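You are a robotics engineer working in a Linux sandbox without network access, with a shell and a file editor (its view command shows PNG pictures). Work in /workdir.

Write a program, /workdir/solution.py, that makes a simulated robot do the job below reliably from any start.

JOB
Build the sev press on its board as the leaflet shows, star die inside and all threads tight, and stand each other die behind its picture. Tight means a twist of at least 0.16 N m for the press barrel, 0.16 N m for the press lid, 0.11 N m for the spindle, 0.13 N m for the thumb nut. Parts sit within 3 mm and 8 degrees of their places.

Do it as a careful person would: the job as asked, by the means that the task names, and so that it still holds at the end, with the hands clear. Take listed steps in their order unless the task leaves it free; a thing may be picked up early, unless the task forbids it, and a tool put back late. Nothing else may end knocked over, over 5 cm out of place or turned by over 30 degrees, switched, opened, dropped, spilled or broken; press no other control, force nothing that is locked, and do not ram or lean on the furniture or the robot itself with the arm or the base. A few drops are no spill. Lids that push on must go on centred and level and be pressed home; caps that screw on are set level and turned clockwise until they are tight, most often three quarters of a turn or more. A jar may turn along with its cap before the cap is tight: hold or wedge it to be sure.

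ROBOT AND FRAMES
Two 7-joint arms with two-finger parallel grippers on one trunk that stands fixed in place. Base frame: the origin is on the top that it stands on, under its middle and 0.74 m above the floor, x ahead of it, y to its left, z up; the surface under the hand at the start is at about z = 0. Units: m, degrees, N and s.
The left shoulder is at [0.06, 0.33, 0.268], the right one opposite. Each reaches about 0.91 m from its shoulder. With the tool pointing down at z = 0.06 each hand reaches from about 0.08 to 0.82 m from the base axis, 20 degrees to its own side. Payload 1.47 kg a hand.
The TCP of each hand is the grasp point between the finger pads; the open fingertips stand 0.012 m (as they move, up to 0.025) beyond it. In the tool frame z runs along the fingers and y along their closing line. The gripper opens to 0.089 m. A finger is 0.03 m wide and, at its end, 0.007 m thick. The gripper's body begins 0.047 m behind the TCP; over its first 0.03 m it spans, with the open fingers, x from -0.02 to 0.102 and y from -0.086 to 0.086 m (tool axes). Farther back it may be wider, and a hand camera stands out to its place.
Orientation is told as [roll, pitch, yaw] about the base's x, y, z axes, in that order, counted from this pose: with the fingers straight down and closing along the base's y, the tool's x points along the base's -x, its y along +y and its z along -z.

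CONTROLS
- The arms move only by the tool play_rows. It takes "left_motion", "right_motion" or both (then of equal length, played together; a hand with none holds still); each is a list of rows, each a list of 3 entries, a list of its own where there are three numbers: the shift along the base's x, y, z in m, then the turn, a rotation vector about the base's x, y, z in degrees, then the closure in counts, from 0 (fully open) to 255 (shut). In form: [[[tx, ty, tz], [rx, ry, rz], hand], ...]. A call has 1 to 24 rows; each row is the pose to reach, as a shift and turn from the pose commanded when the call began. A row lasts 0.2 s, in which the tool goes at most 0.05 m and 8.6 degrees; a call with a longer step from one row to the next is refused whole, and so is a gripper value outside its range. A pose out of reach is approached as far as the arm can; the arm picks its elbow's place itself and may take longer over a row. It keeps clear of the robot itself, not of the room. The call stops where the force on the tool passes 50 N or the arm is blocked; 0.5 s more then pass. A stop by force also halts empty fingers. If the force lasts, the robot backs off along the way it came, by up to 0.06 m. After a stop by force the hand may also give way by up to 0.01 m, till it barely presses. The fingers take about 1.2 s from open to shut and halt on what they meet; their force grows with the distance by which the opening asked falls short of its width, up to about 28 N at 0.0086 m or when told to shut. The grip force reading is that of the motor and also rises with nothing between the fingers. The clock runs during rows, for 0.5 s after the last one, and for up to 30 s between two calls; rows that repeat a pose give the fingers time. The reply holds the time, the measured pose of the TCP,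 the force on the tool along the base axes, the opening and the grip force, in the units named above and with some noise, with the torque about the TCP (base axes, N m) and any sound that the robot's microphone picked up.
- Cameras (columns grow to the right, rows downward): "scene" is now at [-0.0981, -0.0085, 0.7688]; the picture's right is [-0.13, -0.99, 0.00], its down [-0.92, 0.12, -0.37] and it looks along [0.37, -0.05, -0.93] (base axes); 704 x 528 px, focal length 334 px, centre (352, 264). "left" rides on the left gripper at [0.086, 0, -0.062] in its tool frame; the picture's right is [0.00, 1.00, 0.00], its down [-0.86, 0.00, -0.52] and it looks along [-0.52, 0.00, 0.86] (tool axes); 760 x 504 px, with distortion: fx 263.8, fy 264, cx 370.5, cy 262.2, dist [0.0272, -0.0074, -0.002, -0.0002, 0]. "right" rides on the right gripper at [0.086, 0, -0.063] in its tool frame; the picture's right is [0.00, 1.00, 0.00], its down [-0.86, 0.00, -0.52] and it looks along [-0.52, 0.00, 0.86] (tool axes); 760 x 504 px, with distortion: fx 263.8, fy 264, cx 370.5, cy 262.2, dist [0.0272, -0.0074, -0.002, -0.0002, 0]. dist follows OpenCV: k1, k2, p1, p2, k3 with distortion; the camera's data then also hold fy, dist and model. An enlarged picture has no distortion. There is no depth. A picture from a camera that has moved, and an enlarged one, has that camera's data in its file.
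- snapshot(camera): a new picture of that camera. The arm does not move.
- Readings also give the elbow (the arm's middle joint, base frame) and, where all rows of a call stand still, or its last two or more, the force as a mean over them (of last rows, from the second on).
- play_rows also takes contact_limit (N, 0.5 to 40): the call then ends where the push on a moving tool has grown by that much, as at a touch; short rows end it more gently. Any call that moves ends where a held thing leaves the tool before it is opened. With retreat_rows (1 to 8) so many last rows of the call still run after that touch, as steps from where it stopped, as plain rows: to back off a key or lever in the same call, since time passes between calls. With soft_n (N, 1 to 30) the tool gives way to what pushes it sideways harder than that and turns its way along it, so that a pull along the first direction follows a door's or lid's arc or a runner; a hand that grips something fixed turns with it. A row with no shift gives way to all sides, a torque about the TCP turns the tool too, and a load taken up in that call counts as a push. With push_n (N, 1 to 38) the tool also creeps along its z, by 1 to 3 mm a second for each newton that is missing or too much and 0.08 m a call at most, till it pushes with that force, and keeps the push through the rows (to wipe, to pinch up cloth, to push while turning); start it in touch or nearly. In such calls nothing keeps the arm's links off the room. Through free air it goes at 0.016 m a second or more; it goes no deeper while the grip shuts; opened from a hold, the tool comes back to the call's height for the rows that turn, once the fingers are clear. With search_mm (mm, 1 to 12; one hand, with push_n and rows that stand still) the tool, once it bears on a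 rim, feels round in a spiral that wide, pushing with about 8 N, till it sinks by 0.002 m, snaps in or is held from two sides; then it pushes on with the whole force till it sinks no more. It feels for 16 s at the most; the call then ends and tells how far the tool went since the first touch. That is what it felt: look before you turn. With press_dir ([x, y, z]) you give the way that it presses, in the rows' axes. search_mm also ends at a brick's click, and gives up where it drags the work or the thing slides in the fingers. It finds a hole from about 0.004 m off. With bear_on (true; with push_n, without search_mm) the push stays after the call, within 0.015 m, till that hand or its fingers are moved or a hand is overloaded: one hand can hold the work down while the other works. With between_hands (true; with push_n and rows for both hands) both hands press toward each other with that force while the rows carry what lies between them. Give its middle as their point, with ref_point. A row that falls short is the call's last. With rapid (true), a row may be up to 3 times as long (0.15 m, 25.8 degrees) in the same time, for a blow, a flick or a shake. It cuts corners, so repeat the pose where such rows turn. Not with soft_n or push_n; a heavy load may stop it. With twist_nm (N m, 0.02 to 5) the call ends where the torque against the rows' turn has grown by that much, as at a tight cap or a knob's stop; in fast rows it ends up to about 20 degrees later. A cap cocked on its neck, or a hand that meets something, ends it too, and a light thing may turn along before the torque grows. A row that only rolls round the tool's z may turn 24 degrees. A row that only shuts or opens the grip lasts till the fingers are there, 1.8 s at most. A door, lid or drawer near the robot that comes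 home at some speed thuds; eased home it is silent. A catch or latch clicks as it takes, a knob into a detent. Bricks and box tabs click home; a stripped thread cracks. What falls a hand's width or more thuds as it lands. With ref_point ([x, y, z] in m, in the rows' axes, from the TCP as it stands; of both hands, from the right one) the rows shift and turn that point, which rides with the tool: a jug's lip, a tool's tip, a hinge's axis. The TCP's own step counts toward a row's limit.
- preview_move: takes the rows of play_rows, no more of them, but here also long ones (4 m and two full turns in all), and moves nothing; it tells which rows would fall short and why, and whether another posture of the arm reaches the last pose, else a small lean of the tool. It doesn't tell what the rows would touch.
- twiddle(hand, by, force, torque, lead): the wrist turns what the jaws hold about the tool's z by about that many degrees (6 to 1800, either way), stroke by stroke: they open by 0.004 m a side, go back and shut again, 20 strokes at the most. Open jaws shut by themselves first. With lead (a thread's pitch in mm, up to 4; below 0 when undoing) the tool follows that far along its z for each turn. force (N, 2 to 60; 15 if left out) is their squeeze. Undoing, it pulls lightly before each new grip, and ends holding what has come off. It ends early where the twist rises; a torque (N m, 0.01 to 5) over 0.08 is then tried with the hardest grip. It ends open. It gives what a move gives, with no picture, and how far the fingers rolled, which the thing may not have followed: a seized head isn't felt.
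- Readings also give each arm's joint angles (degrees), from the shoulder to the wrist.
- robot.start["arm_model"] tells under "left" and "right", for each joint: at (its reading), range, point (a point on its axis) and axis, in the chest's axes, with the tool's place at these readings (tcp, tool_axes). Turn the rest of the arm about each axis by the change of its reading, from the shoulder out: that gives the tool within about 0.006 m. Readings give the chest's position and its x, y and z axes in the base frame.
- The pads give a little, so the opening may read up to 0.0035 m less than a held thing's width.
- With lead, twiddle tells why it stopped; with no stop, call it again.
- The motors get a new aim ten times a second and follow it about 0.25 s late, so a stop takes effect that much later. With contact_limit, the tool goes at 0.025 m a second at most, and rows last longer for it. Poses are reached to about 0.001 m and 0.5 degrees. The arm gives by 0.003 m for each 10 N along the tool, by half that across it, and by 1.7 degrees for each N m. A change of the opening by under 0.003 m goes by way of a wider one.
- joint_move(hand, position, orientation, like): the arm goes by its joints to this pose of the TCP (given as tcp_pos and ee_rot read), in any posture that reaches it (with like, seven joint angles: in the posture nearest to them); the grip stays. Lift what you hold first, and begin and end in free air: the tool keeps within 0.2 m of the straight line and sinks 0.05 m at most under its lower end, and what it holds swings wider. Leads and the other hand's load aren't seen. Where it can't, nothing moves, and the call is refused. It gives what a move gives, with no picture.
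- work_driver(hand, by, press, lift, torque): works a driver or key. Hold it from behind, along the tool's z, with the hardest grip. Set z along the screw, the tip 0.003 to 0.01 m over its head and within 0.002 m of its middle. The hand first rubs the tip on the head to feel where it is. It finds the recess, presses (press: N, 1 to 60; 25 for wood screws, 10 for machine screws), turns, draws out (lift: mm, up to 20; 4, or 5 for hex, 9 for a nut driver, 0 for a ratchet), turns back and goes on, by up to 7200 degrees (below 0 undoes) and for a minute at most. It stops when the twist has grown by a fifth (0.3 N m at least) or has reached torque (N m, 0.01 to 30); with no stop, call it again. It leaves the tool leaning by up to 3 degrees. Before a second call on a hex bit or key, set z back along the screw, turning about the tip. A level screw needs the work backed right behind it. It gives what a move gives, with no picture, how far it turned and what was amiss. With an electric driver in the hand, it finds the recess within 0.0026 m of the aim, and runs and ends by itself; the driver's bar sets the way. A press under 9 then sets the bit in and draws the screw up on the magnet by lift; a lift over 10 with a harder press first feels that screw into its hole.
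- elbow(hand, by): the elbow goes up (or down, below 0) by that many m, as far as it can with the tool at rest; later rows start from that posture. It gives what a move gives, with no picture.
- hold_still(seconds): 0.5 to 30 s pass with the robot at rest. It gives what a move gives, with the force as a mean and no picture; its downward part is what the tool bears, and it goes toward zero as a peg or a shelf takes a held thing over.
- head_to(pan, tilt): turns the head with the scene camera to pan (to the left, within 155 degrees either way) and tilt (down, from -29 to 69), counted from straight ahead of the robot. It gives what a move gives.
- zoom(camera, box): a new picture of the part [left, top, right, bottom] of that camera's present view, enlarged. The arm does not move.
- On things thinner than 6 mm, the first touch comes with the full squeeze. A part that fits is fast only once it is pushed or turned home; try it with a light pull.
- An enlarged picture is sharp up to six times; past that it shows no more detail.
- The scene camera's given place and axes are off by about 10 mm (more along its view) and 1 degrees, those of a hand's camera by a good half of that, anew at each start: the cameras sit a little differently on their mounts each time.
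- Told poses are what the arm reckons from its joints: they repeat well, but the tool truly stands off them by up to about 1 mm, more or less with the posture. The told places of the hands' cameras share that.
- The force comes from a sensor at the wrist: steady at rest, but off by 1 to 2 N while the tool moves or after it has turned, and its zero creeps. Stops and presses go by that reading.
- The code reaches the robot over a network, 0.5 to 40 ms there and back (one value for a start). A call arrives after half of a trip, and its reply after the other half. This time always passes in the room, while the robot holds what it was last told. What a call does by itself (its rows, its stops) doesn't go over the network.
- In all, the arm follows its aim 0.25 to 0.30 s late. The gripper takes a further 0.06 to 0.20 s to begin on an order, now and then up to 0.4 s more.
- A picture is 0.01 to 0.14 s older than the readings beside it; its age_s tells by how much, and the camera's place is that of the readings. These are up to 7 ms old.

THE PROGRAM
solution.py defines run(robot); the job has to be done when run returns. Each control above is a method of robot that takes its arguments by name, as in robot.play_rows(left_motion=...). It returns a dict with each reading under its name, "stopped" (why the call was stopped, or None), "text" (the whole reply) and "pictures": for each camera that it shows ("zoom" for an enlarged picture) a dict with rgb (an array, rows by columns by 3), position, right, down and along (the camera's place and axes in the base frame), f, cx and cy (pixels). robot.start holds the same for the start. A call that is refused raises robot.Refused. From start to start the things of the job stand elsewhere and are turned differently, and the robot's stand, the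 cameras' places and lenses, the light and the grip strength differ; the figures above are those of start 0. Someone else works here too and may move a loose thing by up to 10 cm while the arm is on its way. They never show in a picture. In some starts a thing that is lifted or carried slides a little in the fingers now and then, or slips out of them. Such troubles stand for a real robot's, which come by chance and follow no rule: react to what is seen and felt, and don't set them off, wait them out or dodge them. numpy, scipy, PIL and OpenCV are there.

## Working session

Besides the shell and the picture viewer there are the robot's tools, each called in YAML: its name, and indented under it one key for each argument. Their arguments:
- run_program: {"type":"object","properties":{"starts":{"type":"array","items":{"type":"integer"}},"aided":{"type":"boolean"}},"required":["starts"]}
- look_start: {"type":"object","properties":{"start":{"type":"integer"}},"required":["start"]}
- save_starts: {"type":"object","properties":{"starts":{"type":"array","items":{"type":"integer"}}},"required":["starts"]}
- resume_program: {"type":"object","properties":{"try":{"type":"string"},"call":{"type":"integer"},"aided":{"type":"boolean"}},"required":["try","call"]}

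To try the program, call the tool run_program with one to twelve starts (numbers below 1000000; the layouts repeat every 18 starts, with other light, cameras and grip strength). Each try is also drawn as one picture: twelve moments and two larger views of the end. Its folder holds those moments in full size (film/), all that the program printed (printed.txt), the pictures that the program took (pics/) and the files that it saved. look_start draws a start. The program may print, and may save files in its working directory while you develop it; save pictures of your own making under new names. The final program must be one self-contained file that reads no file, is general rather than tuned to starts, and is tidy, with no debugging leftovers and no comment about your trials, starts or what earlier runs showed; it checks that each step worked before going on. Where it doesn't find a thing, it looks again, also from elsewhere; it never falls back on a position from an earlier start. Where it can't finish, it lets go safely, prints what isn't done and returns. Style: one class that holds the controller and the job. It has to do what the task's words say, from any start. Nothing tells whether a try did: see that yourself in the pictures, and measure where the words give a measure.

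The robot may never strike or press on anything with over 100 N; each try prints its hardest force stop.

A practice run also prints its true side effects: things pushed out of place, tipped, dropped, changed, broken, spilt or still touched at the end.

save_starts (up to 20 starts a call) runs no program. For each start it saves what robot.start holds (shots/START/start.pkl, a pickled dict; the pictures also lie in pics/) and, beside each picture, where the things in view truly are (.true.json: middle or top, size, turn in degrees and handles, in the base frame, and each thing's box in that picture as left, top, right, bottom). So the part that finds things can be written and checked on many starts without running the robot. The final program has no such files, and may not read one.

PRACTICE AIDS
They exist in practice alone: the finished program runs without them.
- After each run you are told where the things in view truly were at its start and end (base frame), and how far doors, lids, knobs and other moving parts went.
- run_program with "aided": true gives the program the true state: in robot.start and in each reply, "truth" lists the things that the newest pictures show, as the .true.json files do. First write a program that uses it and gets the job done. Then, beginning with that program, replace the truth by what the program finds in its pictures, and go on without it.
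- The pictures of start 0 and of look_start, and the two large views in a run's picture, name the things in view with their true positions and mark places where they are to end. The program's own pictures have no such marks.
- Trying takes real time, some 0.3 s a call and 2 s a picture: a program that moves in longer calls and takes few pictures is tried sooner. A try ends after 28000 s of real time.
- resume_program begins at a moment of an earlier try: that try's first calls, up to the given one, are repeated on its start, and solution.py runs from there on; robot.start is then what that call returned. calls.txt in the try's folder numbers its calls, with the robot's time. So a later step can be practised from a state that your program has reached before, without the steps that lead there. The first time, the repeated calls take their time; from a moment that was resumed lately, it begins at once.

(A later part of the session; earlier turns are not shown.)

```bash
cd /workdir; cat src/a_geometry.py src/b_models.py
```

```text
"""Builds the sev press on its board, as its leaflet shows, with two arms.

Every thing of the job has a small model (edges, solids, colours). The models are found in the
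pictures by colour and then fitted to the edges. The cameras are calibrated on the board. Each part
is measured where it stands, again in the fingers, and once more where it was put.

Poses are 4 x 4 matrices in the base frame, in metres; the models are written in millimetres.
"""
import collections
import contextlib
import itertools

import cv2
import numpy as np
from scipy.optimize import least_squares
from scipy.spatial.transform import Rotation

MM = 0.001
UP = np.array([0.0, 0.0, 1.0])


# ---------------------------------------------------------------- poses

def pose(place=(0, 0, 0), axes=np.eye(3)):
    result = np.eye(4)
    result[:3, :3], result[:3, 3] = axes, place
    return result


def shift(x=0.0, y=0.0, z=0.0):
    return pose((x, y, z))


def turn(axis, degrees):
    return pose(axes=Rotation.from_euler(axis, degrees, degrees=True).as_matrix())


def inverse(a):
    return pose(-a[:3, :3].T @ a[:3, 3], a[:3, :3].T)


def carry(a, points):
    return points @ a[:3, :3].T + a[:3, 3]


def nudged(a, step):
    """The pose shifted by step[:3] and turned about its own origin by step[3:] (radians)."""
    return pose(a[:3, 3] + step[:3], Rotation.from_rotvec(step[3:]).as_matrix() @ a[:3, :3])


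def step_between(a, b):
    """The step that nudges pose a to pose b."""
    return np.r_[b[:3, 3] - a[:3, 3], Rotation.from_matrix(b[:3, :3] @ a[:3, :3].T).as_rotvec()]


def wrap(degrees, period=360):
    return (degrees + period / 2) % period - period / 2


def yaw_of(a):
    return np.degrees(np.arctan2(a[1, 0], a[0, 0]))


def pointing_down(place, yaw):
    """The tool's pose with its fingers straight down."""
    return pose(place) @ turn("z", yaw) @ turn("y", 180)


def tool_yaw(a):
    return wrap(yaw_of(a) + 180)


# ---------------------------------------------------------------- models
# An edge is an array of samples (point, tangent). A solid is (pose, half sizes, bore), a box where
# the bore is None and else a cylinder or tube about its z.

def circle(radius, z, x=0.0, y=0.0, count=40):
    a = (np.arange(count) + 0.5) * 2 * np.pi / count
    return np.c_[(x + radius * np.cos(a)) * MM, (y + radius * np.sin(a)) * MM, np.full(count, z * MM),
                 -np.sin(a), np.cos(a), np.zeros(count)]


def line(a, b, count):
    a, b = np.array(a, float) * MM, np.array(b, float) * MM
    along = (np.arange(count)[:, None] + 1.0) / (count + 1)
    return np.c_[a + along * (b - a), np.tile((b - a) / np.linalg.norm(b - a), (count, 1))]


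def polygon(corners, z, spacing):
    corners = [np.r_[c, z] for c in corners]
    return np.vstack([line(a, b, max(1, round(np.linalg.norm(b - a) / spacing)))
                      for a, b in zip(corners, corners[1:] + corners[:1])])


def rectangle(length, width, z, spacing, x=0.0, y=0.0):
    signs = ((-1, -1), (1, -1), (1, 1), (-1, 1))
    return polygon([(x + i * length / 2, y + j * width / 2) for i, j in signs], z, spacing)


def around(radius, count, first=0.0):
    return [(radius * np.cos(a), radius * np.sin(a)) for a in np.radians(first + np.arange(count) * 360 / count)]


def hexagon(across, z, x=0.0):
    return polygon([(x + i, j) for i, j in around(across / np.sqrt(3), 6)], z, 5)


def moved(a, edges):
    return np.c_[carry(a, edges[:, :3]), edges[:, 3:] @ a[:3, :3].T]


def box(x, y, z):
    """A box between these bounds."""
    bounds = np.array([x, y, z], float) * MM
    return pose(bounds.mean(1)), np.abs(bounds[:, 1] - bounds[:, 0]) / 2, None


def tube(radius, z, bore=0.0, x=0.0, y=0.0):
    return (shift(x * MM, y * MM, (z[0] + z[1]) / 2 * MM),
            np.array([radius, radius, (z[1] - z[0]) / 2]) * MM, bore * MM)


def model(edges, solids, paint=(), limbs=(), period=0, tilts=180):
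    """paint: (colour, samples) to find it by; limbs: (radius, from z, to z) of its round walls;
    period: the turn about z after which it looks the same, 0 if it is round; tilts: 90 if both its ends look alike."""
    skin = np.vstack([skin_of(solid) for solid in solids])
    middle = (skin.min(0) + skin.max(0)) / 2
    core = np.vstack([core_of(solid) for solid in solids])
    return dict(edges=np.vstack(edges), solids=solids, limbs=limbs, period=period, tilts=tilts, skin=skin, core=core, middle=middle,
                paint=[(colour, np.vstack(samples)[:, :3]) for colour, samples in paint],
                radius=np.linalg.norm(skin - middle, axis=1).max())


def skin_of(solid, spacing=0.012):
    """Points spread over a solid's outside."""
    at, half, bore = solid
    grid = [np.linspace(-h, h, 2 + int(2 * h / spacing)) for h in half]
    if bore is None:
        points = np.array(list(itertools.product(*grid)))
        points = points[(np.abs(points) > half - 1e-9).any(1)]
    else:
        points = np.array([(x, y, z) for x, y in around(half[0], 12) for z in grid[2]])
    return carry(at, points)


def core_of(solid):
    """Points spread through a solid's inside."""
    at, half, bore = solid
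    count = 2 + round(np.sqrt(np.prod(np.sort(half)[1:])) / 0.0012)
    u, v, w = ((0.5 + np.arange(count)[:, None] * [0.8192, 0.6710, 0.5497]) % 1).T
    inner = np.maximum(half - 0.001, 0)
    if bore is None:
        return carry(at, (2 * np.c_[u, v, w] - 1) * inner)
    radius = np.sqrt(bore ** 2 + u * (inner[0] ** 2 - bore ** 2))
    return carry(at, np.c_[radius * np.cos(2 * np.pi * v), radius * np.sin(2 * np.pi * v), (2 * w - 1) * inner[2]])


def convex_pieces(solid):
    """The corners of convex pieces that make up a solid."""
    at, half, bore = solid
    if not bore:
        return [skin_of(solid, 0.05)]
    rim = around(1, 16)
    return [carry(at, np.array([(r * x, r * y, z) for x, y in pair for r in (bore, half[0]) for z in (-half[2], half[2])]))
            for pair in zip(rim, rim[1:] + rim[:1])]


def rod(a, b, radius):
    """A cylinder between two points."""
    axes = Rotation.align_vectors([b - a], [UP])[0].as_matrix()
    return pose((a + b) / 2, axes), np.array([radius, radius, np.linalg.norm(b - a) / 2 + radius]), 0.0


def distance(solids, points):
    """How far points are outside the nearest of these solids; below 0 within one."""
    nearest = np.full(points.shape[:-1], np.inf)
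    for at, half, bore in solids:
        local = (points - at[:3, 3]) @ at[:3, :3]
        if bore is None:
            out = np.abs(local) - half
        else:
            r = np.hypot(local[..., 0], local[..., 1])
            out = np.stack([np.maximum(r - half[0], bore - r if bore else -1), np.abs(local[..., 2]) - half[2]], -1)
        nearest = np.minimum(nearest, np.linalg.norm(np.maximum(out, 0), axis=-1) + np.minimum(out.max(-1), 0))
    return nearest


def placed(at, solids):
    return [(at @ a, half, bore) for a, half, bore in solids]


def holes(radius, middles, z, count):
    return np.vstack([circle(radius, z, x, y, count) for x, y in middles])


def die_pattern(name, z):
    """The outlines of a die's holes on its face at z; y is up when it stands."""
    if name == "three hole die":
        return holes(4.5, around(11, 3, 90), z, 16)
    if name == "coarse die":
        return holes(3, [(0, 0)] + around(13, 6), z, 10)
    if name == "fine die":
        return holes(1.1, [(0, 0)] + around(6, 6) + around(11.5, 12) + around(17, 18), z, 4)
    if name == "ribbon die":
        return np.vstack([rectangle(30, 2.4, z, 2.5, y=y) for y in (-7, 7)])
    return polygon([c for pair in zip(around(9, 6), around(4, 6, 30)) for c in pair], z, 2.5)


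def die_model(pattern=()):
    return model([circle(25.4, -1.5, count=56), circle(25.4, 1.5, count=56), *pattern], [tube(25.4, (-1.5, 1.5))],
                 paint=[("warm", [circle(20, 0, count=12)]), ("table", [circle(33, 0, count=12)])],
                 period=60 if pattern else 0, tilts=90)


def leaflet_model():
    lean = shift(y=-0.0965) @ turn("x", 63)
    margins = [line((-200, 4, 0), (200, 4, 0), 14)] + [line((x, 0, 0), (x, 280, 0), 6) for x in (-204, 204)]
    beside = [line((-200, -112, 0), (200, -112, 0), 14)] + [line((x, -100, 0), (x, -70, 40), 4) for x in (-226, 226)]
    behind = [box((-210, 210), (-90 + z / 2, 96), (0, z)) for z in range(30, 266, 45)]
    return model([moved(lean, rectangle(420, 297, 0, 12, y=148.5))],
                 placed(lean, [box((-210, 210), (0, 297), (-4, 0))]) + behind,
                 paint=[("grey", [moved(lean, m) for m in margins]), ("table", beside)], period=360)


SPARE_DIES = ("fine die", "coarse die", "ribbon die", "three hole die")
PICTURES = [(x, y) for y in (14.9, -42.1) for x in (25, 92)]
SLOTS = [(x, y + 25.1) for x, y in PICTURES]
POCKET = -65
STANDING = turn("x", 90)

MODELS = {
    "board": model(
        [rectangle(260, 130, 24, 8), hexagon(60.1, 24, POCKET), holes(17.2, PICTURES, 24, 24)]
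        + [rectangle(45.5, 3.9, 24, 5, x, y) for x, y in SLOTS],
        [box((-130, 130), (-65, 65), (0, 16)), box((-130, -100), (-65, 65), (16, 24)), box((-30, 130), (-65, 65), (16, 24)),
         box((-100, -30), (30, 65), (16, 24)), box((-100, -30), (-65, -30), (16, 24))],
        paint=[("warm", [rectangle(236, 106, 24, 35)]), ("bright", [holes(9, PICTURES, 24, 4)]),
               ("table", [rectangle(300, 170, 15, 45)])], period=360),
    "leaflet": leaflet_model(),
    "die holder": model(
        [rectangle(220, 70, 18, 6)], [box((-110, 110), (-35, 35), (0, 18))],
        paint=[("warm", [rectangle(204, 54, 18, 25)]), ("table", [rectangle(254, 104, 12, 30)])], period=180),
    "parts holder": model(
        [rectangle(80, 150, 12, 5), circle(12, 40, y=40, count=16)],
        [box((-40, 40), (-75, 75), (0, 12)), tube(12, (12, 40), 5.5, y=40), tube(15, (12, 24), y=-40)],
        paint=[("warm", [rectangle(64, 134, 12, 20)]), ("brass", [circle(17, 26, y=-40, count=8)]),
               ("table", [rectangle(110, 180, 8, 25)])], period=360),
    "cross handle": model(
        [rectangle(52.2, 22.2, 11.8, 3), rectangle(8.9, 8.9, 11.8, 1.5)]
        + [line((-26, y, 3.8), (26, y, 3.8), 10) for y in (-11.1, 11.1)]
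        + [rectangle(35, 21, z, 6, x) for x in (-44, 44) for z in (0.6, 15.4)],
        [box((-26, 26), (-11, 11), (4, 11.7)), box((-61.5, -26.5), (-10.5, 10.5), (0.6, 15.4)),
         box((26.5, 61.5), (-10.5, 10.5), (0.6, 15.4))],
        paint=[("red", [rectangle(24, 8, 12, 12, x) for x in (-44, 44)]), ("brass", [rectangle(40, 14, 11, 14)]),
               ("table", [rectangle(144, 46, 8, 20)])], period=180, tilts=90),
    "press barrel": model(
        [circle(22.8, 93.6, count=56), circle(25, 95, count=40), circle(25.8, 1, count=40)],
        [tube(25.7, (1, 93.6), 22.9), tube(24.8, (0, 95), 24.4)], limbs=[(25.9, 14, 82)],
        paint=[("warm", [circle(24, 94, count=12)]), ("warm", [line((0, 0, 0), (0, 0, 70), 6)]),
               ("table", [circle(38, 90, count=16), circle(38, 5, count=16)])], tilts=90),
    "die ring": model(
        [hexagon(59, 20), hexagon(59, 0), circle(27.5, 20), circle(21, 3), circle(21, 0)],
        [tube(29.5, (0, 20), 27.3), tube(29.5, (0, 3), 21)],
        paint=[("warm", [circle(28.5, 18, count=12)]), ("table", [circle(6, 8, count=4)]),
               ("table", [circle(46, 10, count=16)])], period=60),
    "press lid": model(
        [circle(30, 15.7, count=56), circle(30, 0), circle(12.2, 27.8, count=20), circle(6.8, 27.8, count=16),
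         circle(5.3, 26, count=20), circle(27, 0), circle(5.3, 12, count=16)],
        [tube(30, (0, 12), 26.5), tube(30, (12, 15.7), 5.3), tube(12.2, (15.7, 26), 5.3), tube(12.2, (26, 27.8), 6.8)], limbs=[(30, 2, 14)],
        paint=[("shiny", [circle(24, 14, count=12), circle(14, 16, count=8)]), ("table", [circle(42, 9, count=16)])]),
    "piston": model(
        [circle(22.1, 7.8, count=56), circle(22.1, 0, count=24), circle(6, 73, count=16), circle(7, 71.9, count=16)],
        [tube(22.1, (0, 7.8)), tube(7, (7.8, 71.9))], limbs=[(7, 12, 68)],
        paint=[("grey", [circle(15, 8, count=12)]), ("table", [circle(32, 5, count=16)])]),
    "thumb nut": model(
        [circle(12.5, 15.6), circle(8, 19.6, count=24), circle(12.5, 0), circle(4.4, 0, count=16)],
        [tube(12.5, (0, 15.6)), tube(8, (15.6, 19.6))], limbs=[(12.5, 2, 14)],
        paint=[("shiny", [circle(5, 18, count=6)]), ("table", [circle(26, 10, count=16)])]),
    "spindle": model(
        [circle(10.6, 82), circle(10.6, 70), circle(2.2, 100, count=12), circle(2.6, 0, count=16), circle(4.8, 22, count=12)],
        [tube(2.6, (0, 1.4)), tube(3.9, (1.4, 22)), tube(4.8, (22, 70)), tube(10.6, (70, 82)), box((-4, 4), (-4, 4), (82, 88)),
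         tube(2.9, (88, 99))], limbs=[(10.7, 71, 81), (4.85, 24, 68), (3.9, 3, 20), (2.9, 90, 99)],
        paint=[("grey", [circle(6, 80, count=6)]), ("table", [circle(20, 78, count=12)])]),
    "star die": die_model([die_pattern("star die", 1.5)]),
    **{name: die_model() for name in SPARE_DIES},
}
SQUARE = model([rectangle(8, 8, 82, 1), rectangle(8, 8, 88, 1), rectangle(6.2, 6.2, 89, 1.5)]
               + [line((x, y, 82), (x, y, 88), 6) for x, y in around(5.6, 4, 45)], MODELS["spindle"]["solids"][3:], period=90)


def finger_tip(opening):
    """How far the fingertips stand beyond the TCP: they swing on links 55 mm long."""
    return np.sqrt(0.055 ** 2 - (opening / 2 - 0.009) ** 2) - 0.030


def hand_solids(opening):
    """The gripper and its camera in the tool's frame."""
    tip, y = finger_tip(opening) / MM, opening / 2 / MM
    solids = [box((-20, 20), (-62 - y * 0.54, 62 + y * 0.54), (-77, -42)), box((-42, 42), (-60, 60), (-170, -60))]
    for side in (-1, 1):
        solids += [box((-15, 15), (side * y, side * (y + 7)), (tip - 18, tip)),
                   box((-15, 15), (side * y, side * (y + 13)), (tip - 42, tip - 18)),
                   box((-18, 18), (side * y, side * (y + 22)), (tip - 56, tip - 42)),
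                   box((-18, 18), (side * y, side * (y + 38)), (tip - 72, tip - 56))]
    return solids


CAMERA_SOLID = box((40, 102), (-25, 25), (-110, -47))
```

```bash
cd /workdir; cat src/c_vision.py
```

```text
# ---------------------------------------------------------------- pictures
# A view is a dict: rgb, camera (its pose: right, down, along), f and centre, and what is worked
# out from the picture when it is first needed.

def told_camera(picture):
    axes = np.array([picture["right"], picture["down"], picture["along"]]).T
    return pose(picture["position"], Rotation.from_matrix(axes).as_matrix())


def pixels(view, seen):
    """The pixels of points that are given in the camera's frame."""
    return seen[..., :2] / np.maximum(seen[..., 2:], 1e-3) * view["f"] + view["centre"]


def project(view, points):
    return pixels(view, carry(inverse(view["camera"]), points))


def inside(view, at, margin=3):
    height, width = view["rgb"].shape[:2]
    return (at[..., 0] > margin) & (at[..., 0] < width - margin) & (at[..., 1] > margin) & (at[..., 1] < height - margin)


def pixel_size(view, point):
    return max(carry(inverse(view["camera"]), point)[2], 0.02) / view["f"]


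def sample(image, at):
    at = np.clip(at, -9, 9999).astype(np.float32)
    return np.concatenate([cv2.remap(image, part[..., 0], part[..., 1], cv2.INTER_LINEAR)
                           for part in np.array_split(at, 1 + len(at) // 30000)])


def smooth(view):
    if "smooth" not in view:
        view["smooth"] = cv2.GaussianBlur(16 * np.sqrt(view["rgb"].astype(np.float32)), (0, 0), 0.9)
    return view["smooth"]


def edge_field(view, blur):
    """Two channels that tell, by doubled angles, how clear an edge is at each pixel and how it runs."""
    if "field" not in view:
        gx, gy = (cv2.Sobel(smooth(view), cv2.CV_32F, *order) / 8 for order in ((1, 0), (0, 1)))
        xx, yy, xy = (gx * gx).sum(2), (gy * gy).sum(2), (gx * gy).sum(2)
        view["field"] = np.dstack([xx - yy, 2 * xy]) / (xx + yy + 9)[..., None]
    return cv2.GaussianBlur(view["field"], (0, 0), blur)


def colours(view):
    """For each colour, how well each pixel matches it, judged against the table's own colour."""
    if "colours" not in view:
        log = np.log(cv2.GaussianBlur(view["rgb"].astype(np.float32), (0, 0), 0.8) + 8)
        tones = np.dstack([log[..., 0] - log[..., 2], log[..., 1] - log[..., 2], log.mean(2)])
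        spots = project(view, np.array([(x, y, 0) for x in np.arange(0, 0.62, 0.01) for y in np.arange(-0.6, 0.6, 0.01)]))
        spots = spots[inside(view, spots)]
        table = sample(tones, spots[None])[0] if len(spots) > 50 else tones[::9, ::9].reshape(-1, 3)
        tones -= np.median(table[table[:, 0] <= np.percentile(table[:, 0], 10) + 0.15], axis=0)
        warmth, yellow, light = np.moveaxis(tones, 2, 0)

        def ramp(value, nought, one):
            return np.clip((value - nought) / (one - nought), 0, 1).astype(np.float32)

        warm, share = ramp(warmth, 0.45, 0.7), yellow / np.maximum(warmth, 0.3)
        brass, white = warm * ramp(share, 0.52, 0.6), ramp(light, 0.35, 0.5) * ramp(warmth, 0.6, 0.45)
        view["colours"] = dict(
            light=light, table=ramp(np.abs(warmth), 0.28, 0.16), warm=warm, brass=brass, shiny=np.minimum(brass + white, 1),
            red=ramp(warmth, 0.45, 0.6) * ramp(share, 0.42, 0.33), bright=ramp(light, 0.1, 0.4) * ramp(warmth, 0.25, 0.4),
            grey=ramp(warmth, 0.17, 0.28) * ramp(warmth, 0.75, 0.55) * ramp(light, -0.3, 0), white=white)
    return view["colours"]


def table_bounds(view):
    """The near right and the far left corner of the table's top."""
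    spots = square_grid(1.1, 0.01).reshape(221, 221, 3)
    at = project(view, spots)
    mask = (sample(colours(view)["table"], at) > 0.5) & inside(view, at)
    labels = cv2.connectedComponents(cv2.morphologyEx(mask.astype(np.uint8), cv2.MORPH_OPEN, np.ones((3, 3))))[1]
    own = labels[(np.linalg.norm(spots - [0.35, 0, 0], axis=2) < 0.3) & (labels > 0)]
    return np.percentile(spots[np.isin(labels, own), :2], [0.2, 99.8], axis=0)


def outline(shape, at, eye):
    """A model's edges at this pose, with the lines where its round walls turn away from the eye."""
    edges = [shape["edges"]]
    x, y, _ = carry(inverse(at), eye) / MM
    for radius, low, high in shape["limbs"]:
        if np.hypot(x, y) > 1.2 * radius:
            for side in (-1, 1):
                a = np.arctan2(y, x) + side * np.arccos(radius / np.hypot(x, y))
                foot = radius * np.cos(a), radius * np.sin(a)
                edges.append(line((*foot, low), (*foot, high), 3 + round((high - low) / 6)))
    return moved(at, np.vstack(edges))


def in_sight(view, points, own, others, count=32):
    """Which points are in the picture and hidden neither by their own solids nor by others."""
    rays = view["camera"][:3, 3] - points
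    lengths = np.linalg.norm(rays, axis=1)
    close = np.tile(np.geomspace(0.001, 0.04, count), (len(points), 1))
    steps = np.c_[close, np.linspace(0.045, np.clip(lengths - 0.03, 0.045, 0.35), count).T]
    along = points[:, None] + (rays / lengths[:, None])[:, None] * steps[..., None]
    middle = along.mean(0)
    spread = np.linalg.norm(along - middle, axis=2).max(0)
    others = [solid for solid in others if (distance([solid], middle) < spread + 0.003).any()]
    return (inside(view, project(view, points)) & (distance(own, along) > -0.3 * MM).all(1)
            & (distance(others, along) > np.minimum(0.05 * steps, 1.5 * MM) - 0.5 * MM).all(1))


def visible_edges(view, shape, at, others):
    """The edge samples that the view shows, in the model's own frame."""
    edges = outline(shape, at, view["camera"][:3, 3])
    return moved(inverse(at), edges[in_sight(view, edges[:, :3], placed(at, shape["solids"]), others)])


def normals(view, edges):
    along = project(view, edges[:, :3] + 1e-4 * edges[:, 3:]) - project(view, edges[:, :3])
    along /= np.linalg.norm(along, axis=1)[:, None] + 1e-12
    return np.c_[along[:, 1], -along[:, 0]]


def edge_score(view, edges, offsets, field):
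    """How well these edges lie on the picture's edges, for each of the offsets."""
    x, y = normals(view, edges).T
    seen = carry(inverse(view["camera"]), edges[:, :3]) + (offsets @ view["camera"][:3, :3])[:, None]
    found = sample(field, pixels(view, seen))
    return (found[..., 0] * (x * x - y * y) + found[..., 1] * 2 * x * y).mean(1)


def paint_score(view, shape, at, offsets):
    """How well a model's colours match the picture, for each of the offsets."""
    score = np.ones(len(offsets))
    for colour, points in shape["paint"]:
        seen = carry(inverse(view["camera"]) @ at, points) + (offsets @ view["camera"][:3, :3])[:, None]
        score *= sample(colours(view)[colour], pixels(view, seen)).mean(1)
    return score


def square_grid(reach, step):
    ticks = np.arange(-int(reach / step), int(reach / step) + 1) * step
    return np.array([(x, y, 0) for x in ticks for y in ticks])


def search_edges(view, edges, at, reach, swing, plane=np.eye(3)):
    """The pose, within reach along the plane and within swing degrees about its normal, that fits best."""
    size = pixel_size(view, carry(at, edges[:, :3].mean(0)))
    arm = np.linalg.norm(np.cross(edges[:, :3] @ at[:3, :3].T, plane[:, 2]), axis=1).max()
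    edges = edges[::1 + len(edges) // 160]
    while True:
        step = max(reach / 12, 1.5 * size)
        angle = np.degrees(1.5 * step / arm)
        offsets, field, trials = square_grid(reach, step) @ plane.T, edge_field(view, step / size / 2), []
        for k in range(-int(swing / angle), int(swing / angle) + 1):
            turned = nudged(at, np.r_[0, 0, 0, plane[:, 2] * np.radians(k * angle)])
            scores = edge_score(view, moved(turned, edges), offsets, field)
            trials.append((scores.max(), pose(offsets[scores.argmax()]) @ turned))
        at = max(trials, key=lambda trial: trial[0])[1]
        if step <= 3 * size:
            return at
        reach, swing = 2.5 * step, min(swing, 1.5 * angle)


def match_edges(view, edges, reach):
    """For each sample the gap in pixels to the picture's edge (nan if none), and how it changes
    as the sample shifts."""
    at, across = project(view, edges[:, :3]), normals(view, edges)
    along = np.c_[-across[:, 1], across[:, 0]]
    steps = np.arange(-reach - 1.5, reach + 1.6, 0.5)
    profile = sum(sample(smooth(view), (at + k * along)[:, None] + across[:, None] * steps[:, None]) for k in (-1.5, 0, 1.5))
    slope = np.linalg.norm(profile[:, 2:] - profile[:, :-2], axis=2) / 3
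    before, peak, after, steps = slope[:, :-2], slope[:, 1:-1], slope[:, 2:], steps[2:-2]
    merit = np.sqrt(peak) * np.exp(-0.5 * (steps / reach) ** 2) * ((peak >= before) & (peak >= after) & (peak > 2.5))
    best = np.arange(len(at)), merit.argmax(1)
    gap = steps[best[1]] + 0.25 * (before - after)[best] / np.minimum((before - 2 * peak + after)[best], -1e-6)
    seen = carry(inverse(view["camera"]), edges[:, :3])
    change = np.c_[across, -(across * seen[:, :2]).sum(1) / seen[:, 2]] * view["f"] / seen[:, 2:]
    return np.where(merit[best] > 0, gap, np.nan), change @ view["camera"][:3, :3].T


def edge_equations(view, edges, about, reach):
    """Weighted normal equations for the step about a point that brings the edges onto the picture's."""
    gap, change = match_edges(view, edges, reach)
    found, gap = ~np.isnan(gap), np.nan_to_num(gap)
    rows = np.c_[change, np.cross(edges[:, :3] - about, change)]
    weights = found / (1 + (gap / (0.3 * reach)) ** 2) ** 2 * min(1, 60 / len(edges)) / (0.25 * reach) ** 2
    return rows.T * weights @ rows, rows.T * weights @ gap


def tolerance(view, point):
    """How many pixels an edge may be off its model and still count."""
    return max(1.2, 0.3 * MM / pixel_size(view, point))


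def agreement(view, edges):
    """The share of these edges that the picture bears out."""
    if not len(edges):
        return 0.0
    near = tolerance(view, edges[:, :3].mean(0))
    return np.mean(np.abs(np.nan_to_num(match_edges(view, edges, 1.6 * near)[0], nan=99)) < near)


def fit_edges(sights, at, prior, slack, reaches=(4, 4, 3, 3, 2, 2, 1.6, 1.6)):
    """Refines a pose on (view, edges) pairs; slack tells how far it may stray from the prior (a 6 x 6
    covariance). Gives the pose and its agreement with the pictures."""
    nears = [tolerance(view, carry(at, edges[:, :3].mean(0))) for view, edges in sights]
    stiffness = np.linalg.inv(slack)
    for reach in reaches:
        matrices, vectors = zip(*[edge_equations(view, moved(at, edges), at[:3, 3], reach * near)
                                  for (view, edges), near in zip(sights, nears)])
        at = nudged(at, np.linalg.solve(sum(matrices) + stiffness, sum(vectors) + stiffness @ step_between(at, prior)))
    return at, np.mean([agreement(view, moved(at, edges)) for view, edges in sights])


def slack_of(millimetres, degrees, axes=np.eye(3)):
    """A covariance from the likely errors along and about these axes."""
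    both = np.kron(np.eye(2), axes)
    return both @ np.diag(np.r_[np.array(millimetres) * MM, np.radians(degrees)] ** 2) @ both.T


def candidates(view, shape, rests, spots, count):
    """The poses on these spots where a model's colours match best, for each way it may rest."""
    spots = spots[inside(view, project(view, spots + shape["middle"][2] * UP))]
    found = []
    for rest, period in rests if len(spots) else ():
        angle = max(np.degrees(0.008 / shape["radius"]), 3)
        for yaw in np.arange(0, period, angle) if period else [0]:
            at = turn("z", yaw) @ rest
            scores = paint_score(view, shape, at, spots)
            found += [(scores[i], pose(spots[i]) @ at) for i in np.argsort(-scores)[:60] if scores[i] > 0.12]
    best = []
    for score, at in sorted(found, key=lambda item: -item[0]):
        if len(best) < count and all(np.linalg.norm(at[:3, 3] - other[:3, 3]) > 0.4 * shape["radius"] for other in best):
            best.append(at)
    return best


def detect(view, shape, rests, spots, others, depth_error):
    """The best match of a model in a view, as (merit, pose), or None."""
    best = None
    for guess in candidates(view, shape, rests, spots, 4):
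        edges = visible_edges(view, shape, guess, others)
        if len(edges) < 0.25 * len(shape["edges"]) or distance(others, carry(guess, shape["middle"])) < 0:
            continue
        at = search_edges(view, edges, guess, 0.012, np.degrees(0.016 / shape["radius"]))
        at, share = fit_edges([(view, edges)], at, at, slack_of((5, 5, depth_error), (0.3, 0.3, 5)))
        eye = view["camera"][:3, 3]
        merit = share * paint_score(view, shape, at, np.zeros((1, 3)))[0] ** 0.5
        at[:3, 3] = eye + (at[:3, 3] - eye) * (eye[2] - guess[2, 3]) / (eye[2] - at[2, 3])
        if best is None or merit > best[0]:
            best = merit, at
    return best


def attitudes(shape):
    """Turns that are spread over all the ways in which a part may lie."""
    step = np.clip(np.degrees(0.008 / shape["radius"]), 9, 22.5)
    for tilt in np.linspace(0, shape["tilts"], 1 + round(shape["tilts"] / step)):
        count = round(360 * max(np.sin(np.radians(tilt)), shape["period"] > 0) / step)
        for yaw, twist in itertools.product(np.linspace(0, 360, max(count, 1), endpoint=False), {0, shape["period"] / 2}):
            yield turn("z", yaw) @ turn("y", tilt) @ turn("z", twist)


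def silhouette(view, solids):
    """The pixels that these solids cover."""
    mask = np.zeros(view["rgb"].shape[:2], np.uint8)
    for piece in itertools.chain(*map(convex_pieces, solids)):
        seen = carry(inverse(view["camera"]), piece)
        corners = pixels(view, seen[seen[:, 2] > 0.01]).round().astype(np.int32)
        if len(corners):
            cv2.fillConvexPoly(mask, cv2.convexHull(corners), 1)
    return mask


def coarser(view, point, size):
    """A copy of a view whose pixels are of this size at a point."""
    scale = min(1, pixel_size(view, point) / size)
    rgb, paint = (cv2.resize(view[key], None, fx=scale, fy=scale, interpolation=cv2.INTER_AREA) for key in ("rgb", "paint"))
    return dict(rgb=rgb, paint=paint, f=view["f"] * scale, centre=(view["centre"] + 0.5) * scale - 0.5,
                camera=view["camera"], others=view["others"])


def paint_at(view, points):
    at = project(view, points)
    return np.where(inside(view, at, 0), sample(view["paint"], at), 0.5)


def on_level(view, at, height):
    """The points at this height that these pixels show."""
    rays = np.c_[(at - view["centre"]) / view["f"], np.ones(len(at))] @ view["camera"][:3, :3].T
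    return view["camera"][:3, 3] + rays * (height - view["camera"][2, 3]) / np.minimum(rays[:, 2:], -1e-3)


def thinned(edges, spacing):
    """Edge samples that are about evenly far apart."""
    return edges[np.sort(np.unique((edges[:, :3] / spacing).round(), axis=0, return_index=True)[1])]


def metal_centre(views, shape, point, radius):
    """The middle of the largest lump of strange metal that the views agree on within radius of a point, or None."""
    grid = square_grid(radius, 0.004) + point * [1, 1, 0]
    grid = grid[:, None] + np.arange(max(0.001, point[2] - radius), point[2] + radius, 0.004)[:, None] * UP
    votes = np.prod([paint_at(view, grid) for view in views], axis=0)
    lump, votes = grid[votes > 0.45], votes[votes > 0.45]
    if len(lump) < 8:
        return None
    lump, votes = (values[::1 + len(values) // 600] for values in (lump, votes))
    gaps = np.linalg.norm(lump[:, None] - lump, axis=2) / shape["radius"]
    return np.average(lump, axis=0, weights=votes * (gaps[(np.exp(-gaps ** 2) @ votes).argmax()] < 1.4))


def lying_poses(views, shape, centre):
    """The likeliest poses, no two alike, of a part that lies anyhow at about this centre; more of them for a small part."""
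    step, reach = np.clip(shape["radius"] / 14, 0.0015, 0.003), 0.4 * shape["radius"] + 0.006
    fields = [edge_field(view, 0.6 * step / pixel_size(view, centre)) for view in views]
    grid, found = square_grid(reach, step) + centre * [1, 1, 0], []
    for axes in attitudes(shape):
        centred = axes @ pose(-shape["core"].mean(0))
        lowest = max(-carry(centred, shape["skin"])[:, 2].min(), centre[2] - reach)
        heights = np.arange(lowest, max(lowest + step, centre[2] + reach), 2.5 * step)
        spots = (grid + heights[:, None, None] * UP).reshape(-1, 3)
        covered = np.mean([paint_at(view, carry(centred, shape["core"]) + spots[:, None]).mean(1) for view in views], axis=0)
        chosen = np.argsort(-covered)[:300]
        at, scores = pose(spots[chosen[0]]) @ centred, 0.5 * covered[chosen]
        for view, field in zip(views, fields) if covered.max() > 0.25 else ():
            edges = thinned(outline(shape, at, view["camera"][:3, 3]), 1.5 * step)
            edges = edges[in_sight(view, edges[:, :3], placed(at, shape["solids"]), [], 8)]
            if len(edges) > 15:
                scores += edge_score(view, edges, spots[chosen] - spots[chosen[0]], field) / len(views)
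        found.append((scores.max(), pose(spots[chosen[scores.argmax()]]) @ centred))
    best = []
    for _, at in sorted(found, key=lambda item: -item[0]):
        if len(best) < 1.4 / shape["radius"] and sum(at[:3, 2] @ other[:3, 2] > 0.87 for other in best) < 4:
            best.append(at)
    return best


def fit_lying(views, shape, guess, rounds):
    """Fits a part freely in several views, in rounds of shrinking reaches."""
    at = guess
    for reaches in rounds:
        sights = [(view, visible_edges(view, shape, at, view["others"])) for view in views]
        sights = [(view, thinned(edges, min(shape["radius"] / 12, 0.003))) for view, edges in sights if len(edges) > 15]
        if sights:
            at, _ = fit_edges(sights, at, guess, slack_of((8, 8, 8), (15, 15, 15)), reaches)
    return at


def lying_merit(view, shape, at, strictness):
    """How well a pose explains a view: by its edges, by how much of it shows as metal and by how little metal is left over."""
    edges, core = visible_edges(view, shape, at, view["others"]), carry(at, shape["core"])
    core = core[in_sight(view, core, [], view["others"])]
    if len(edges) < 15 or not len(core):
        return 0.0
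    middle = carry(at, shape["middle"])
    near = (view["paint"] > 0.75) & (silhouette(view, [rod(middle, middle + MM * UP, 1.2 * shape["radius"])]) > 0)
    some = 0.2 * (shape["radius"] / pixel_size(view, middle)) ** 2
    explained = (silhouette(view, placed(at, shape["solids"]))[near].sum() + some) / (near.sum() + some)
    lines = edge_score(view, moved(at, thinned(edges, min(shape["radius"] / 12, 0.003))), np.zeros((1, 3)), edge_field(view, 1))[0]
    return lines * np.sqrt(explained) * np.mean(paint_at(view, core[None]) > 0.25) ** strictness
```

```bash
cd /workdir; cat src/d_arm.py; sed -n 1,330p src/e_controller.py
```

```text
# ---------------------------------------------------------------- the arms

def spin(axis, radians):
    cross = np.array([[0, -axis[2], axis[1]], [axis[2], 0, -axis[0]], [-axis[1], axis[0], 0]])
    return np.eye(3) + np.sin(radians) * cross + (1 - np.cos(radians)) * cross @ cross


def arm_chain(arm, angles):
    """The tool's pose, and the joints' points and axes, at these joint angles."""
    a, points, axes = arm["chest"], [], []
    for point, axis, angle in zip(arm["point"], arm["axis"], np.radians(angles - arm["at"])):
        points.append(carry(a, point))
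        axes.append(a[:3, :3] @ axis)
        turned = spin(axis, angle)
        a = a @ pose(point - turned @ point, turned)
    return a @ arm["tool"], np.array(points), np.array(axes)


def arm_solve(arm, target, angles, wrist=None):
    """Joint angles near the given ones for this tool pose, with joint 5 near wrist if that is
    given; None if there are none. The joints' ranges aren't heeded."""
    angles = np.array(angles, float)
    for _ in range(60):
        tool, points, axes = arm_chain(arm, angles)
        miss = step_between(tool, target) * [1, 1, 1, 0.3, 0.3, 0.3]
        jacobian = np.r_[np.cross(axes, tool[:3, 3] - points).T, 0.3 * axes.T]
        if wrist is not None:
            jacobian = np.r_[jacobian, [[0, 0, 0.002, 0, 0, 0, 0], [0, 0, 0, 0, 0.006, 0, 0]]]
            miss = np.r_[miss, np.radians([-0.002 * angles[2], 0.006 * (wrist - angles[4])])]
        step = np.degrees(np.linalg.solve(jacobian.T @ jacobian + 2e-5 * np.eye(7), jacobian.T @ miss))
        angles += step * min(1, 20 / (np.abs(step).max() + 1e-9))
        if np.abs(step).max() < 0.1:
            break
    return angles if np.linalg.norm(miss[:6]) < 0.002 else None


def joint_room(arm, angles):
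    """How many degrees each joint is from the end of its range."""
    return np.minimum(angles - arm["range"][:, 0], arm["range"][:, 1] - angles)


def segment_points(a, b, count):
    return a + np.linspace(0, 1, count)[:, None] * (b - a)


def between(a, b, length, degrees):
    """Evenly spaced poses from a (left out) to b."""
    step = step_between(a, b)
    count = max(1, int(np.ceil(max(np.linalg.norm(step[:3]) / length, np.degrees(np.linalg.norm(step[3:])) / degrees) - 1e-6)))
    return [nudged(a, step * (i + 1) / count) for i in range(count)]


def along(start, waypoints, length, degrees):
    legs = [(a, b) for a, b in zip([start] + waypoints, waypoints) if not np.allclose(a, b)]
    return [p for a, b in legs for p in between(a, b, length, degrees)] or [start]


def as_rows(start, poses, closure):
    steps = [step_between(start, p) for p in poses]
    return [[s[:3].tolist(), np.degrees(s[3:]).tolist(), closure] for s in steps]


# ---------------------------------------------------------------- the job

HANDS = ("left", "right")
SIDE = {"left": 1, "right": -1}
OTHER = {"left": "right", "right": "left"}
WRIST = np.array([-0.076, 0, -0.247])
COLUMNS = [tube(radius, z, x=60, y=y) for y in (330, -330) for radius, z in ((45, (0, 335)), (66, (0, 25)))]
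MAST = [tube(58, (0, 47)), box((-133, 72), (-25, 25), (85, 107)), *placed(shift(x=0.022) @ turn("y", -15), [tube(22, (100, 800))])]
TABLE = box((-200, 900), (-900, 900), (-30, 0))
LOOSE = ("cross handle", "press barrel", "die ring", "press lid", "piston", "thumb nut")
FIXTURES = ("board", "leaflet", "die holder", "parts holder")
PRESS = ("die ring", "star die", "press barrel", "piston", "press lid", "spindle", "cross handle", "thumb nut")
STEEL = ("piston", "spindle")
WOODEN = ("board", "die holder", "parts holder")
DIES = SPARE_DIES + ("star die",)
DROPPED_IN = ("star die", "piston")
REVERSIBLE = DIES + ("cross handle",)
SLENDER = SPARE_DIES + ("spindle",)
PASSABLE = SLENDER + ("die ring", "press lid", "cross handle")
LEANS = np.array([-turn("xy", (roll, lean))[2, :3] for roll in range(-45, 46, 15) for lean in range(-45, 91, 5)])
LEVELS = np.array([0, 12, 18, 24]) * MM
SHUT = 255
HIGH = 0.35
CLOSE = 0.27
FOUND = 0.55
CLEAR = {"leaflet": 0.4, "press lid": 0.65, "thumb nut": 0.62}
RESTING = slack_of((4, 4, 0.6), (0.03, 0.03, 4))

# How a part is held: the fingertips' height over its origin, its width there, the opening to come
# with and the opening to let go with (mm), and the step between the tool's possible yaws on it.
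Grip = collections.namedtuple("Grip", "tips width coming leaving step")
GRIPS = {
    "die ring": Grip(8.8, 59, 74, 68, 60), "star die": Grip(-2.8, 50.8, 64, 60, 30),
    "press barrel": Grip(62, 52, 68, 64, 30), "piston": Grip(62, 14, 40, 17.5, 30),
    "press lid": Grip(3, 60, 74, 70, 30), "spindle": Grip(67, 22, 44, 34, 30),
    "cross handle": Grip(4.5, 22, 44, 32, 180), "thumb nut": Grip(7.5, 25, 40, 35, 30),
    "die holder": Grip(7, 70, 86, 84, 180), **dict.fromkeys(SPARE_DIES, Grip(0, 3, 20, 14, 180))}

# Where a part that has fallen can be gripped: the spot between the pads, which close along its y, the part's width
# there, how far the fingertips stop short of it (mm) and the step between the possible turns about its z (0: any).
Hold = collections.namedtuple("Hold", "spot width short step")
ON_EDGE = turn("x", 90)
HOLDS = {
    "die ring": [Hold(shift(z=0.01), 59, 0, 60)], "press lid": [Hold(shift(z=0.008), 60, 0, 0)],
    "press barrel": [Hold(shift(z=z), 52, 0, 0) for z in (0.03, 0.065)],
    "piston": [Hold(shift(z=z), 14, 0, 0) for z in (0.035, 0.055)],
    "spindle": [Hold(shift(z=0.045), 9.6, 0, 0), Hold(shift(z=0.03), 9.6, 0, 0), Hold(shift(z=0.076), 21.2, 0, 0)],
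    "thumb nut": [Hold(shift(z=0.008), 25, 0, 0), Hold(shift(z=0.0098) @ ON_EDGE, 19.6, 0, 180)],
    "cross handle": [Hold(shift(x=x, z=0.008) @ side, width, 0, 180)
                     for x in (-0.046, 0, 0.046) for side, width in ((np.eye(4), 22), (ON_EDGE, 14.8 if x else 7.7))],
    **dict.fromkeys(DIES, [Hold(turn("z", 90), 50.8, 0, 0), Hold(ON_EDGE, 3, 14, 180)])}

# Where a part goes: its mate, its seat's height on that, how far over the seat it begins to enter
# and how far over it the hand sets it (mm), and the step between its possible yaws there.
Seat = collections.namedtuple("Seat", "mate height entry rest step")
SEATS = {
    "die ring": Seat("board", 16, 8, 0, 60), "star die": Seat("die ring", 4.5, 18.5, 18, 30),
    "press barrel": Seat("die ring", 6, 14, 6.2, 30), "piston": Seat("press barrel", 0, 95, 18, 30),
    "press lid": Seat("press barrel", 83, 12, 6, 30), "spindle": Seat("press lid", -8, 36, 16.3, 90),
    "cross handle": Seat("spindle", 78, 18, 0, 90), "thumb nut": Seat("spindle", 90, 10, 6.3, 30),
    **dict.fromkeys(SPARE_DIES, Seat("board", 35.3, 14.5, 0, 180))}

# A thread's pitch (mm), the twist that counts as tight and the twist to aim for (N m).
Thread = collections.namedtuple("Thread", "pitch tight goal")
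THREADS = {"press barrel": Thread(2, 0.16, 0.23), "press lid": Thread(2, 0.16, 0.22),
           "spindle": Thread(4, 0.11, 0.17), "thumb nut": Thread(1, 0.13, 0.18)}


def from_shoulder(hand, point):
    return (point - [0.06, SIDE[hand] * 0.33, 0]) * [1, 1, 0]


def easy_yaw(hand, point):
    """The tool's yaw at which the last joint is in the middle of its range."""
    x, y, _ = from_shoulder(hand, point)
    return np.degrees(np.arctan2(y, x)) + 180


def clear_of_shoulder(hand, point):
    """The point, moved outward if it is too close to the shoulder for the hand to pass its height."""
    out = from_shoulder(hand, point)
    return point + out * max(0, 0.21 / np.linalg.norm(out) - 1)


def turned_over(name, at):
    return at @ pose(MODELS[name]["middle"]) @ turn("x", 180) @ pose(-MODELS[name]["middle"])


class SevPress:
    """The controller of the two arms and the job that it does."""

    def __init__(self, robot):
        self.robot = robot
        self.readings = dict(robot.start)
        self.bias = {hand: np.zeros(3) for hand in HANDS}
        self.arms = {hand: self.arm_model(hand) for hand in HANDS}
        self.aim = {hand: self.tool(hand) for hand in HANDS}
        self.closure = dict.fromkeys(HANDS, 0)
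        self.width = dict.fromkeys(HANDS, 0)
        self.dead_ends = {hand: [] for hand in HANDS}
        self.lens = {name: dict(f=p["f"], centre=np.array([p["cx"], p["cy"]]), size=np.array(p["rgb"].shape[1::-1]))
                     for name, p in robot.start["pictures"].items()}
        self.mount = {hand: inverse(self.tool(hand)) @ told_camera(robot.start["pictures"][hand]) for hand in HANDS}
        self.head = told_camera(robot.start["pictures"]["scene"])
        self.correction = {name: np.eye(4) for name in self.lens}
        self.body = COLUMNS + placed(turn("z", robot.start["head pan, tilt"][0]), MAST)
        self.table = None
        self.walls = []
        self.things = {}
        self.held = {}
        self.calibrated = False
        self.carrier = {}
        self.home = {}
        self.last_seen = {}
        self.blocked = []
        self.slots = {}
        self.built = []

    # ---- readings

    def call(self, control, **arguments):
        reply = getattr(self.robot, control)(**arguments)
        self.readings.update(reply)
        return reply

    def arm_model(self, hand):
        told = self.readings["arm_model"][hand]
        arm = {key: np.array(told[key], float) for key in ("point", "axis", "at", "range")}
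        arm["axis"] /= np.linalg.norm(arm["axis"], axis=1)[:, None]
        arm["tool"] = pose(told["tcp"], Rotation.from_matrix(np.array(told["tool_axes"]).T).as_matrix())
        arm["chest"] = pose(self.readings["chest position"])
        return arm

    def tool(self, hand):
        """The tool's pose, less the small offset between its reading and the told places of its camera."""
        place = self.readings[hand + "_tcp_pos"] + self.bias[hand]
        return pose(place) @ turn("xyz", self.readings[hand + "_ee_rot"]) @ turn("y", 180)

    def angles(self, hand):
        return np.array(self.readings[hand + "_joint angles"])

    def opening(self, hand):
        return self.readings[hand + "_grip_width"]

    def grips(self, hand):
        """Whether the fingers stand as they should on what they were shut on, or have been opened."""
        return self.closure[hand] < SHUT or abs(self.opening(hand) - self.width[hand]) < min(0.005, 0.6 * self.width[hand])

    def feel_load(self, hand):
        if hand in self.held:
            name, within = self.held[hand]
            if not self.grips(hand):
                raise LookupError(f"the {name} slipped out of the fingers")
            self.last_seen[name] = self.tool(hand) @ within

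    def place(self, name, at):
        """Notes a thing's new pose; what it carries goes with it."""
        for rider in [rider for rider, carrier in self.carrier.items() if carrier == name]:
            self.place(rider, at @ inverse(self.things[name]) @ self.things[rider])
        self.things[name] = at

    def forget(self, name):
        """Notes that a part no longer stands where it did."""
        self.last_seen[name] = self.things.pop(name)
        self.carrier.pop(name, None)

    def solids(self, without=()):
        """The robot's own columns and all things that stand somewhere."""
        return self.body + [solid for name, at in self.things.items() if name not in without
                            for solid in placed(at, MODELS[name]["solids"])]

    def on_table(self, points, margin=0.0):
        return ((points[..., :2] > self.table[0] + margin) & (points[..., :2] < self.table[1] - margin)).all(-1)

    def at_hand(self, point):
        """Whether a point is over the table and not among the robot's own columns."""
        return self.on_table(point) and point[0] > 0 and distance(self.body, point) > 0.02

    def obstacles(self, hand, without=()):
        """The solids in a hand's way, with the other hand if that holds something out."""
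        other = OTHER[hand]
        busy = hand_solids(self.opening(other)) + [CAMERA_SOLID] if other in self.held else []
        return self.solids(without) + self.walls + placed(self.tool(other), busy)

    # ---- moving

    def play(self, hand, poses, **options):
        """Plays these poses as rows, and gives the reason if it was stopped on the way."""
        for first in range(0, len(poses), 24):
            part = poses[first:first + 24]
            reply = self.call("play_rows", **{hand + "_motion": as_rows(self.aim[hand], part, self.closure[hand])}, **options)
            self.aim[hand] = self.tool(hand) if reply["stopped"] or "push_n" in options else part[-1]
            self.feel_load(hand)
            if reply["stopped"]:
                return reply["stopped"]
            if "out of reach" in reply["text"] and np.linalg.norm((self.tool(hand) - part[-1])[:3, 3]) > 0.004:
                self.aim[hand] = self.tool(hand)
                self.dead_ends[hand].append((part[-1][:3, 3], self.angles(hand)[5]))
                raise LookupError(f"the {hand} arm fell short")
        return None

    def move(self, hand, *waypoints, length=0.035, rest=2, **options):
        poses = along(self.aim[hand], list(waypoints), length, 8.4)
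        return self.play(hand, poses + poses[-1:] * rest, **options)

    def steer(self, hand, target, length=0.005, **options):
        """Moves on to a target, making up for how far the arm now lags behind its aim."""
        return self.move(hand, nudged(target, step_between(self.tool(hand), self.aim[hand])), length=length, rest=3, **options)

    def lift(self, hand, height, length=0.02):
        return self.move(hand, shift(z=height) @ self.aim[hand], length=length)

    def grip(self, hand, opening):
        self.closure[hand] = int(np.clip(round(SHUT * (1 - opening / 0.0893)), 0, SHUT))
        self.play(hand, [self.aim[hand]] * 2)

    def shut(self, hand, width):
        """Shuts the fingers. Tells whether they met something of this width."""
        self.width[hand] = width * MM
        self.grip(hand, 0)
        return self.grips(hand)

    def hand_skin(self, hand, opening, bare=False):
        """Points on the hand and on what it holds, in the tool's frame."""
        points = [skin_of(solid, 0.014) for solid in hand_solids(opening) + [CAMERA_SOLID]]
        if hand in self.held and not bare:
            name, at = self.held[hand]
            points.append(carry(at, MODELS[name]["skin"]))
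        return np.vstack(points)

    @staticmethod
    def clearance(skin, poses, solids):
        points = np.vstack([carry(p, skin) for p in poses])
        hubs = np.array([carry(p, skin.mean(0)) for p in poses])
        reach = np.linalg.norm(skin - skin.mean(0), axis=1).max() + 0.03
        return min(0.03, distance([s for s in solids if distance([s], hubs).min() < reach], points).min())

    def follow(self, hand, angles, waypoints):
        """The joint angles at the end of these waypoints, or None if the arm can't go through them."""
        arm, tall = self.arms[hand], self.walls + placed(self.things.get("leaflet", shift(z=-9)), MODELS["leaflet"]["solids"])
        needed = np.minimum([5, 3, 5, 3, 5, 5, 12], joint_room(arm, angles) - 1)
        for p in along(arm_chain(arm, angles)[0], waypoints, 0.04, 20):
            angles = arm_solve(arm, p, angles)
            if angles is None or (joint_room(arm, angles) < needed).any() or angles[3] < 25:
                return None
            if any(np.linalg.norm(p[:3, 3] - place) < 0.03 and angles[5] * bend > 0 for place, bend in self.dead_ends[hand]):
                return None
            joints = arm_chain(arm, angles)[1]
            links = np.vstack([segment_points(joints[3], joints[4], 6), joints[6], carry(p, WRIST * UP)])
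            if distance(tall if p[2, 2] < -0.9 else self.solids() + self.walls + [TABLE], links).min() < 0.06:
                return None
        return angles

    def in_reach(self, hand, waypoints):
        rows = as_rows(self.aim[hand], along(self.aim[hand], waypoints, 0.3, 90)[:24], self.closure[hand])
        return "every row is in reach" in self.call("preview_move", **{hand + "_motion": rows})["text"]

    def route(self, hand, opening, start, angles, target, then):
        """Waypoints (up, across, down) to the target, clear of all things, from which the arm can
        go on through the poses `then`; None if there are none."""
        skin, solids = self.hand_skin(hand, opening), self.obstacles(hand) + [TABLE]
        spin_step = step_between(start, target)[3:]
        angle = np.linalg.norm(spin_step)
        if np.linalg.norm(target[:2, 3] - start[:2, 3]) < 0.01 and angle < 0.1:
            return [target] if self.follow(hand, angles, [target, *then]) is not None else None
        spins = [spin_step] + ([spin_step * (1 - 2 * np.pi / angle)] if abs(spin_step[2]) > max(0.5, 0.8 * angle) else [])
        for detour, spin_step in itertools.product((0, 0.12), spins):
            for extra in (0, 0.025, 0.05, 0.08, 0.12, 0.17, 0.23, 0.3):
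                height = max(start[2, 3], target[2, 3]) + extra
                a, b = (np.r_[p[:2, 3], height] for p in (start, target))
                before, after = [], [target]
                if height > 0.2:
                    a, b = clear_of_shoulder(hand, a), clear_of_shoulder(hand, b)
                    before = [pose(np.r_[p[:2], max(0.2, start[2, 3])], start[:3, :3]) for p in (start[:, 3], a)]
                    after = [pose(np.r_[p[:2], max(0.2, target[2, 3])], target[:3, :3]) for p in (b, target[:, 3])] + after
                across = [nudged(pose(a + (b - a) * k + [detour * np.sin(np.pi * k), 0, 0], start[:3, :3]),
                                 np.r_[0, 0, 0, spin_step * k]) for k in np.linspace(0, 1, 5)]
                if self.clearance(skin, along(across[-1], after, 0.03, 15), solids) < 0.008:
                    return None
                poses = along(across[0], across, 0.03, 15)
                if self.clearance(skin, poses + [shift(z=-0.015) @ p for p in poses if hand in self.held], solids) > 0.015:
                    if self.follow(hand, angles, before + across + after + list(then)) is not None:
                        return before + across + after
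                    break
        return None

    def parking(self, hand):
        """The pose and posture, high over the table and to the side, in which the arm waits."""
        at = pointing_down((0.34, SIDE[hand] * 0.46, HIGH), 180 + SIDE[hand] * 25)
        return at, arm_solve(self.arms[hand], at, [-25, -30, 0, 130, 0, 80, 0], 0)

    def overhand(self, hand, target, way):
        """A pose and posture with the wrist outside the tool, from which the arm gets at a target close to its shoulder."""
        arm = self.arms[hand]
        angles = np.array([0, -20, -50 * way, 120, 150 * way, -75, 0])
        at = arm_chain(arm, angles)[0]
        at = pointing_down(np.r_[at[:2, 3], HIGH], tool_yaw(at))
        angles = arm_solve(arm, at, angles)
        swing = wrap(easy_yaw(hand, target[:3, 3]) - easy_yaw(hand, at[:3, 3]))
        angles[0] += swing * arm["axis"][0, 2]
        angles[6] = wrap(angles[6] + (tool_yaw(target) - tool_yaw(at) - swing) * arm_chain(arm, angles)[2][6, 2])
        angles = np.clip(angles, arm["range"][:, 0] + 8, arm["range"][:, 1] - 8)
        return arm_chain(arm, angles)[0], angles

    def rise(self, hand):
        """Takes the hand up over everything, clear of its shoulder and not too far from it."""
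        start = self.aim[hand]
        out = from_shoulder(hand, start[:3, 3])
        reach = np.linalg.norm(out)
        for height, farthest in itertools.product((0.2, 0.15, 0.13), (0.9, 0.6, 0.5, 0.4)):
            low = shift(z=max(0, height - start[2, 3])) @ start
            across = pose(out * (np.clip(reach, 0.25, farthest) / reach - 1))
            waypoints = [low, across @ low if reach < 0.25 else low, across @ shift(z=max(0, HIGH - start[2, 3])) @ start]
            if np.allclose(start, waypoints[-1], atol=0.01):
                return
            if self.in_reach(hand, waypoints):
                break
        self.move(hand, *waypoints, length=0.045, rest=0)

    def swing(self, hand, angles):
        at = arm_chain(self.arms[hand], angles)[0] @ turn("y", 180)
        self.call("joint_move", hand=hand, position=at[:3, 3].tolist(), like=angles.tolist(),
                  orientation=Rotation.from_matrix(at[:3, :3]).as_euler("xyz", degrees=True).tolist())
        self.aim[hand] = self.tool(hand)
        self.feel_load(hand)

    def go_home(self, hand, angles):
        """Takes the arm to a high posture: in short moves where the wrist bends over with a load, or where one move is refused."""
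        if np.abs(self.angles(hand) - angles).max() <= 8:
            return
```

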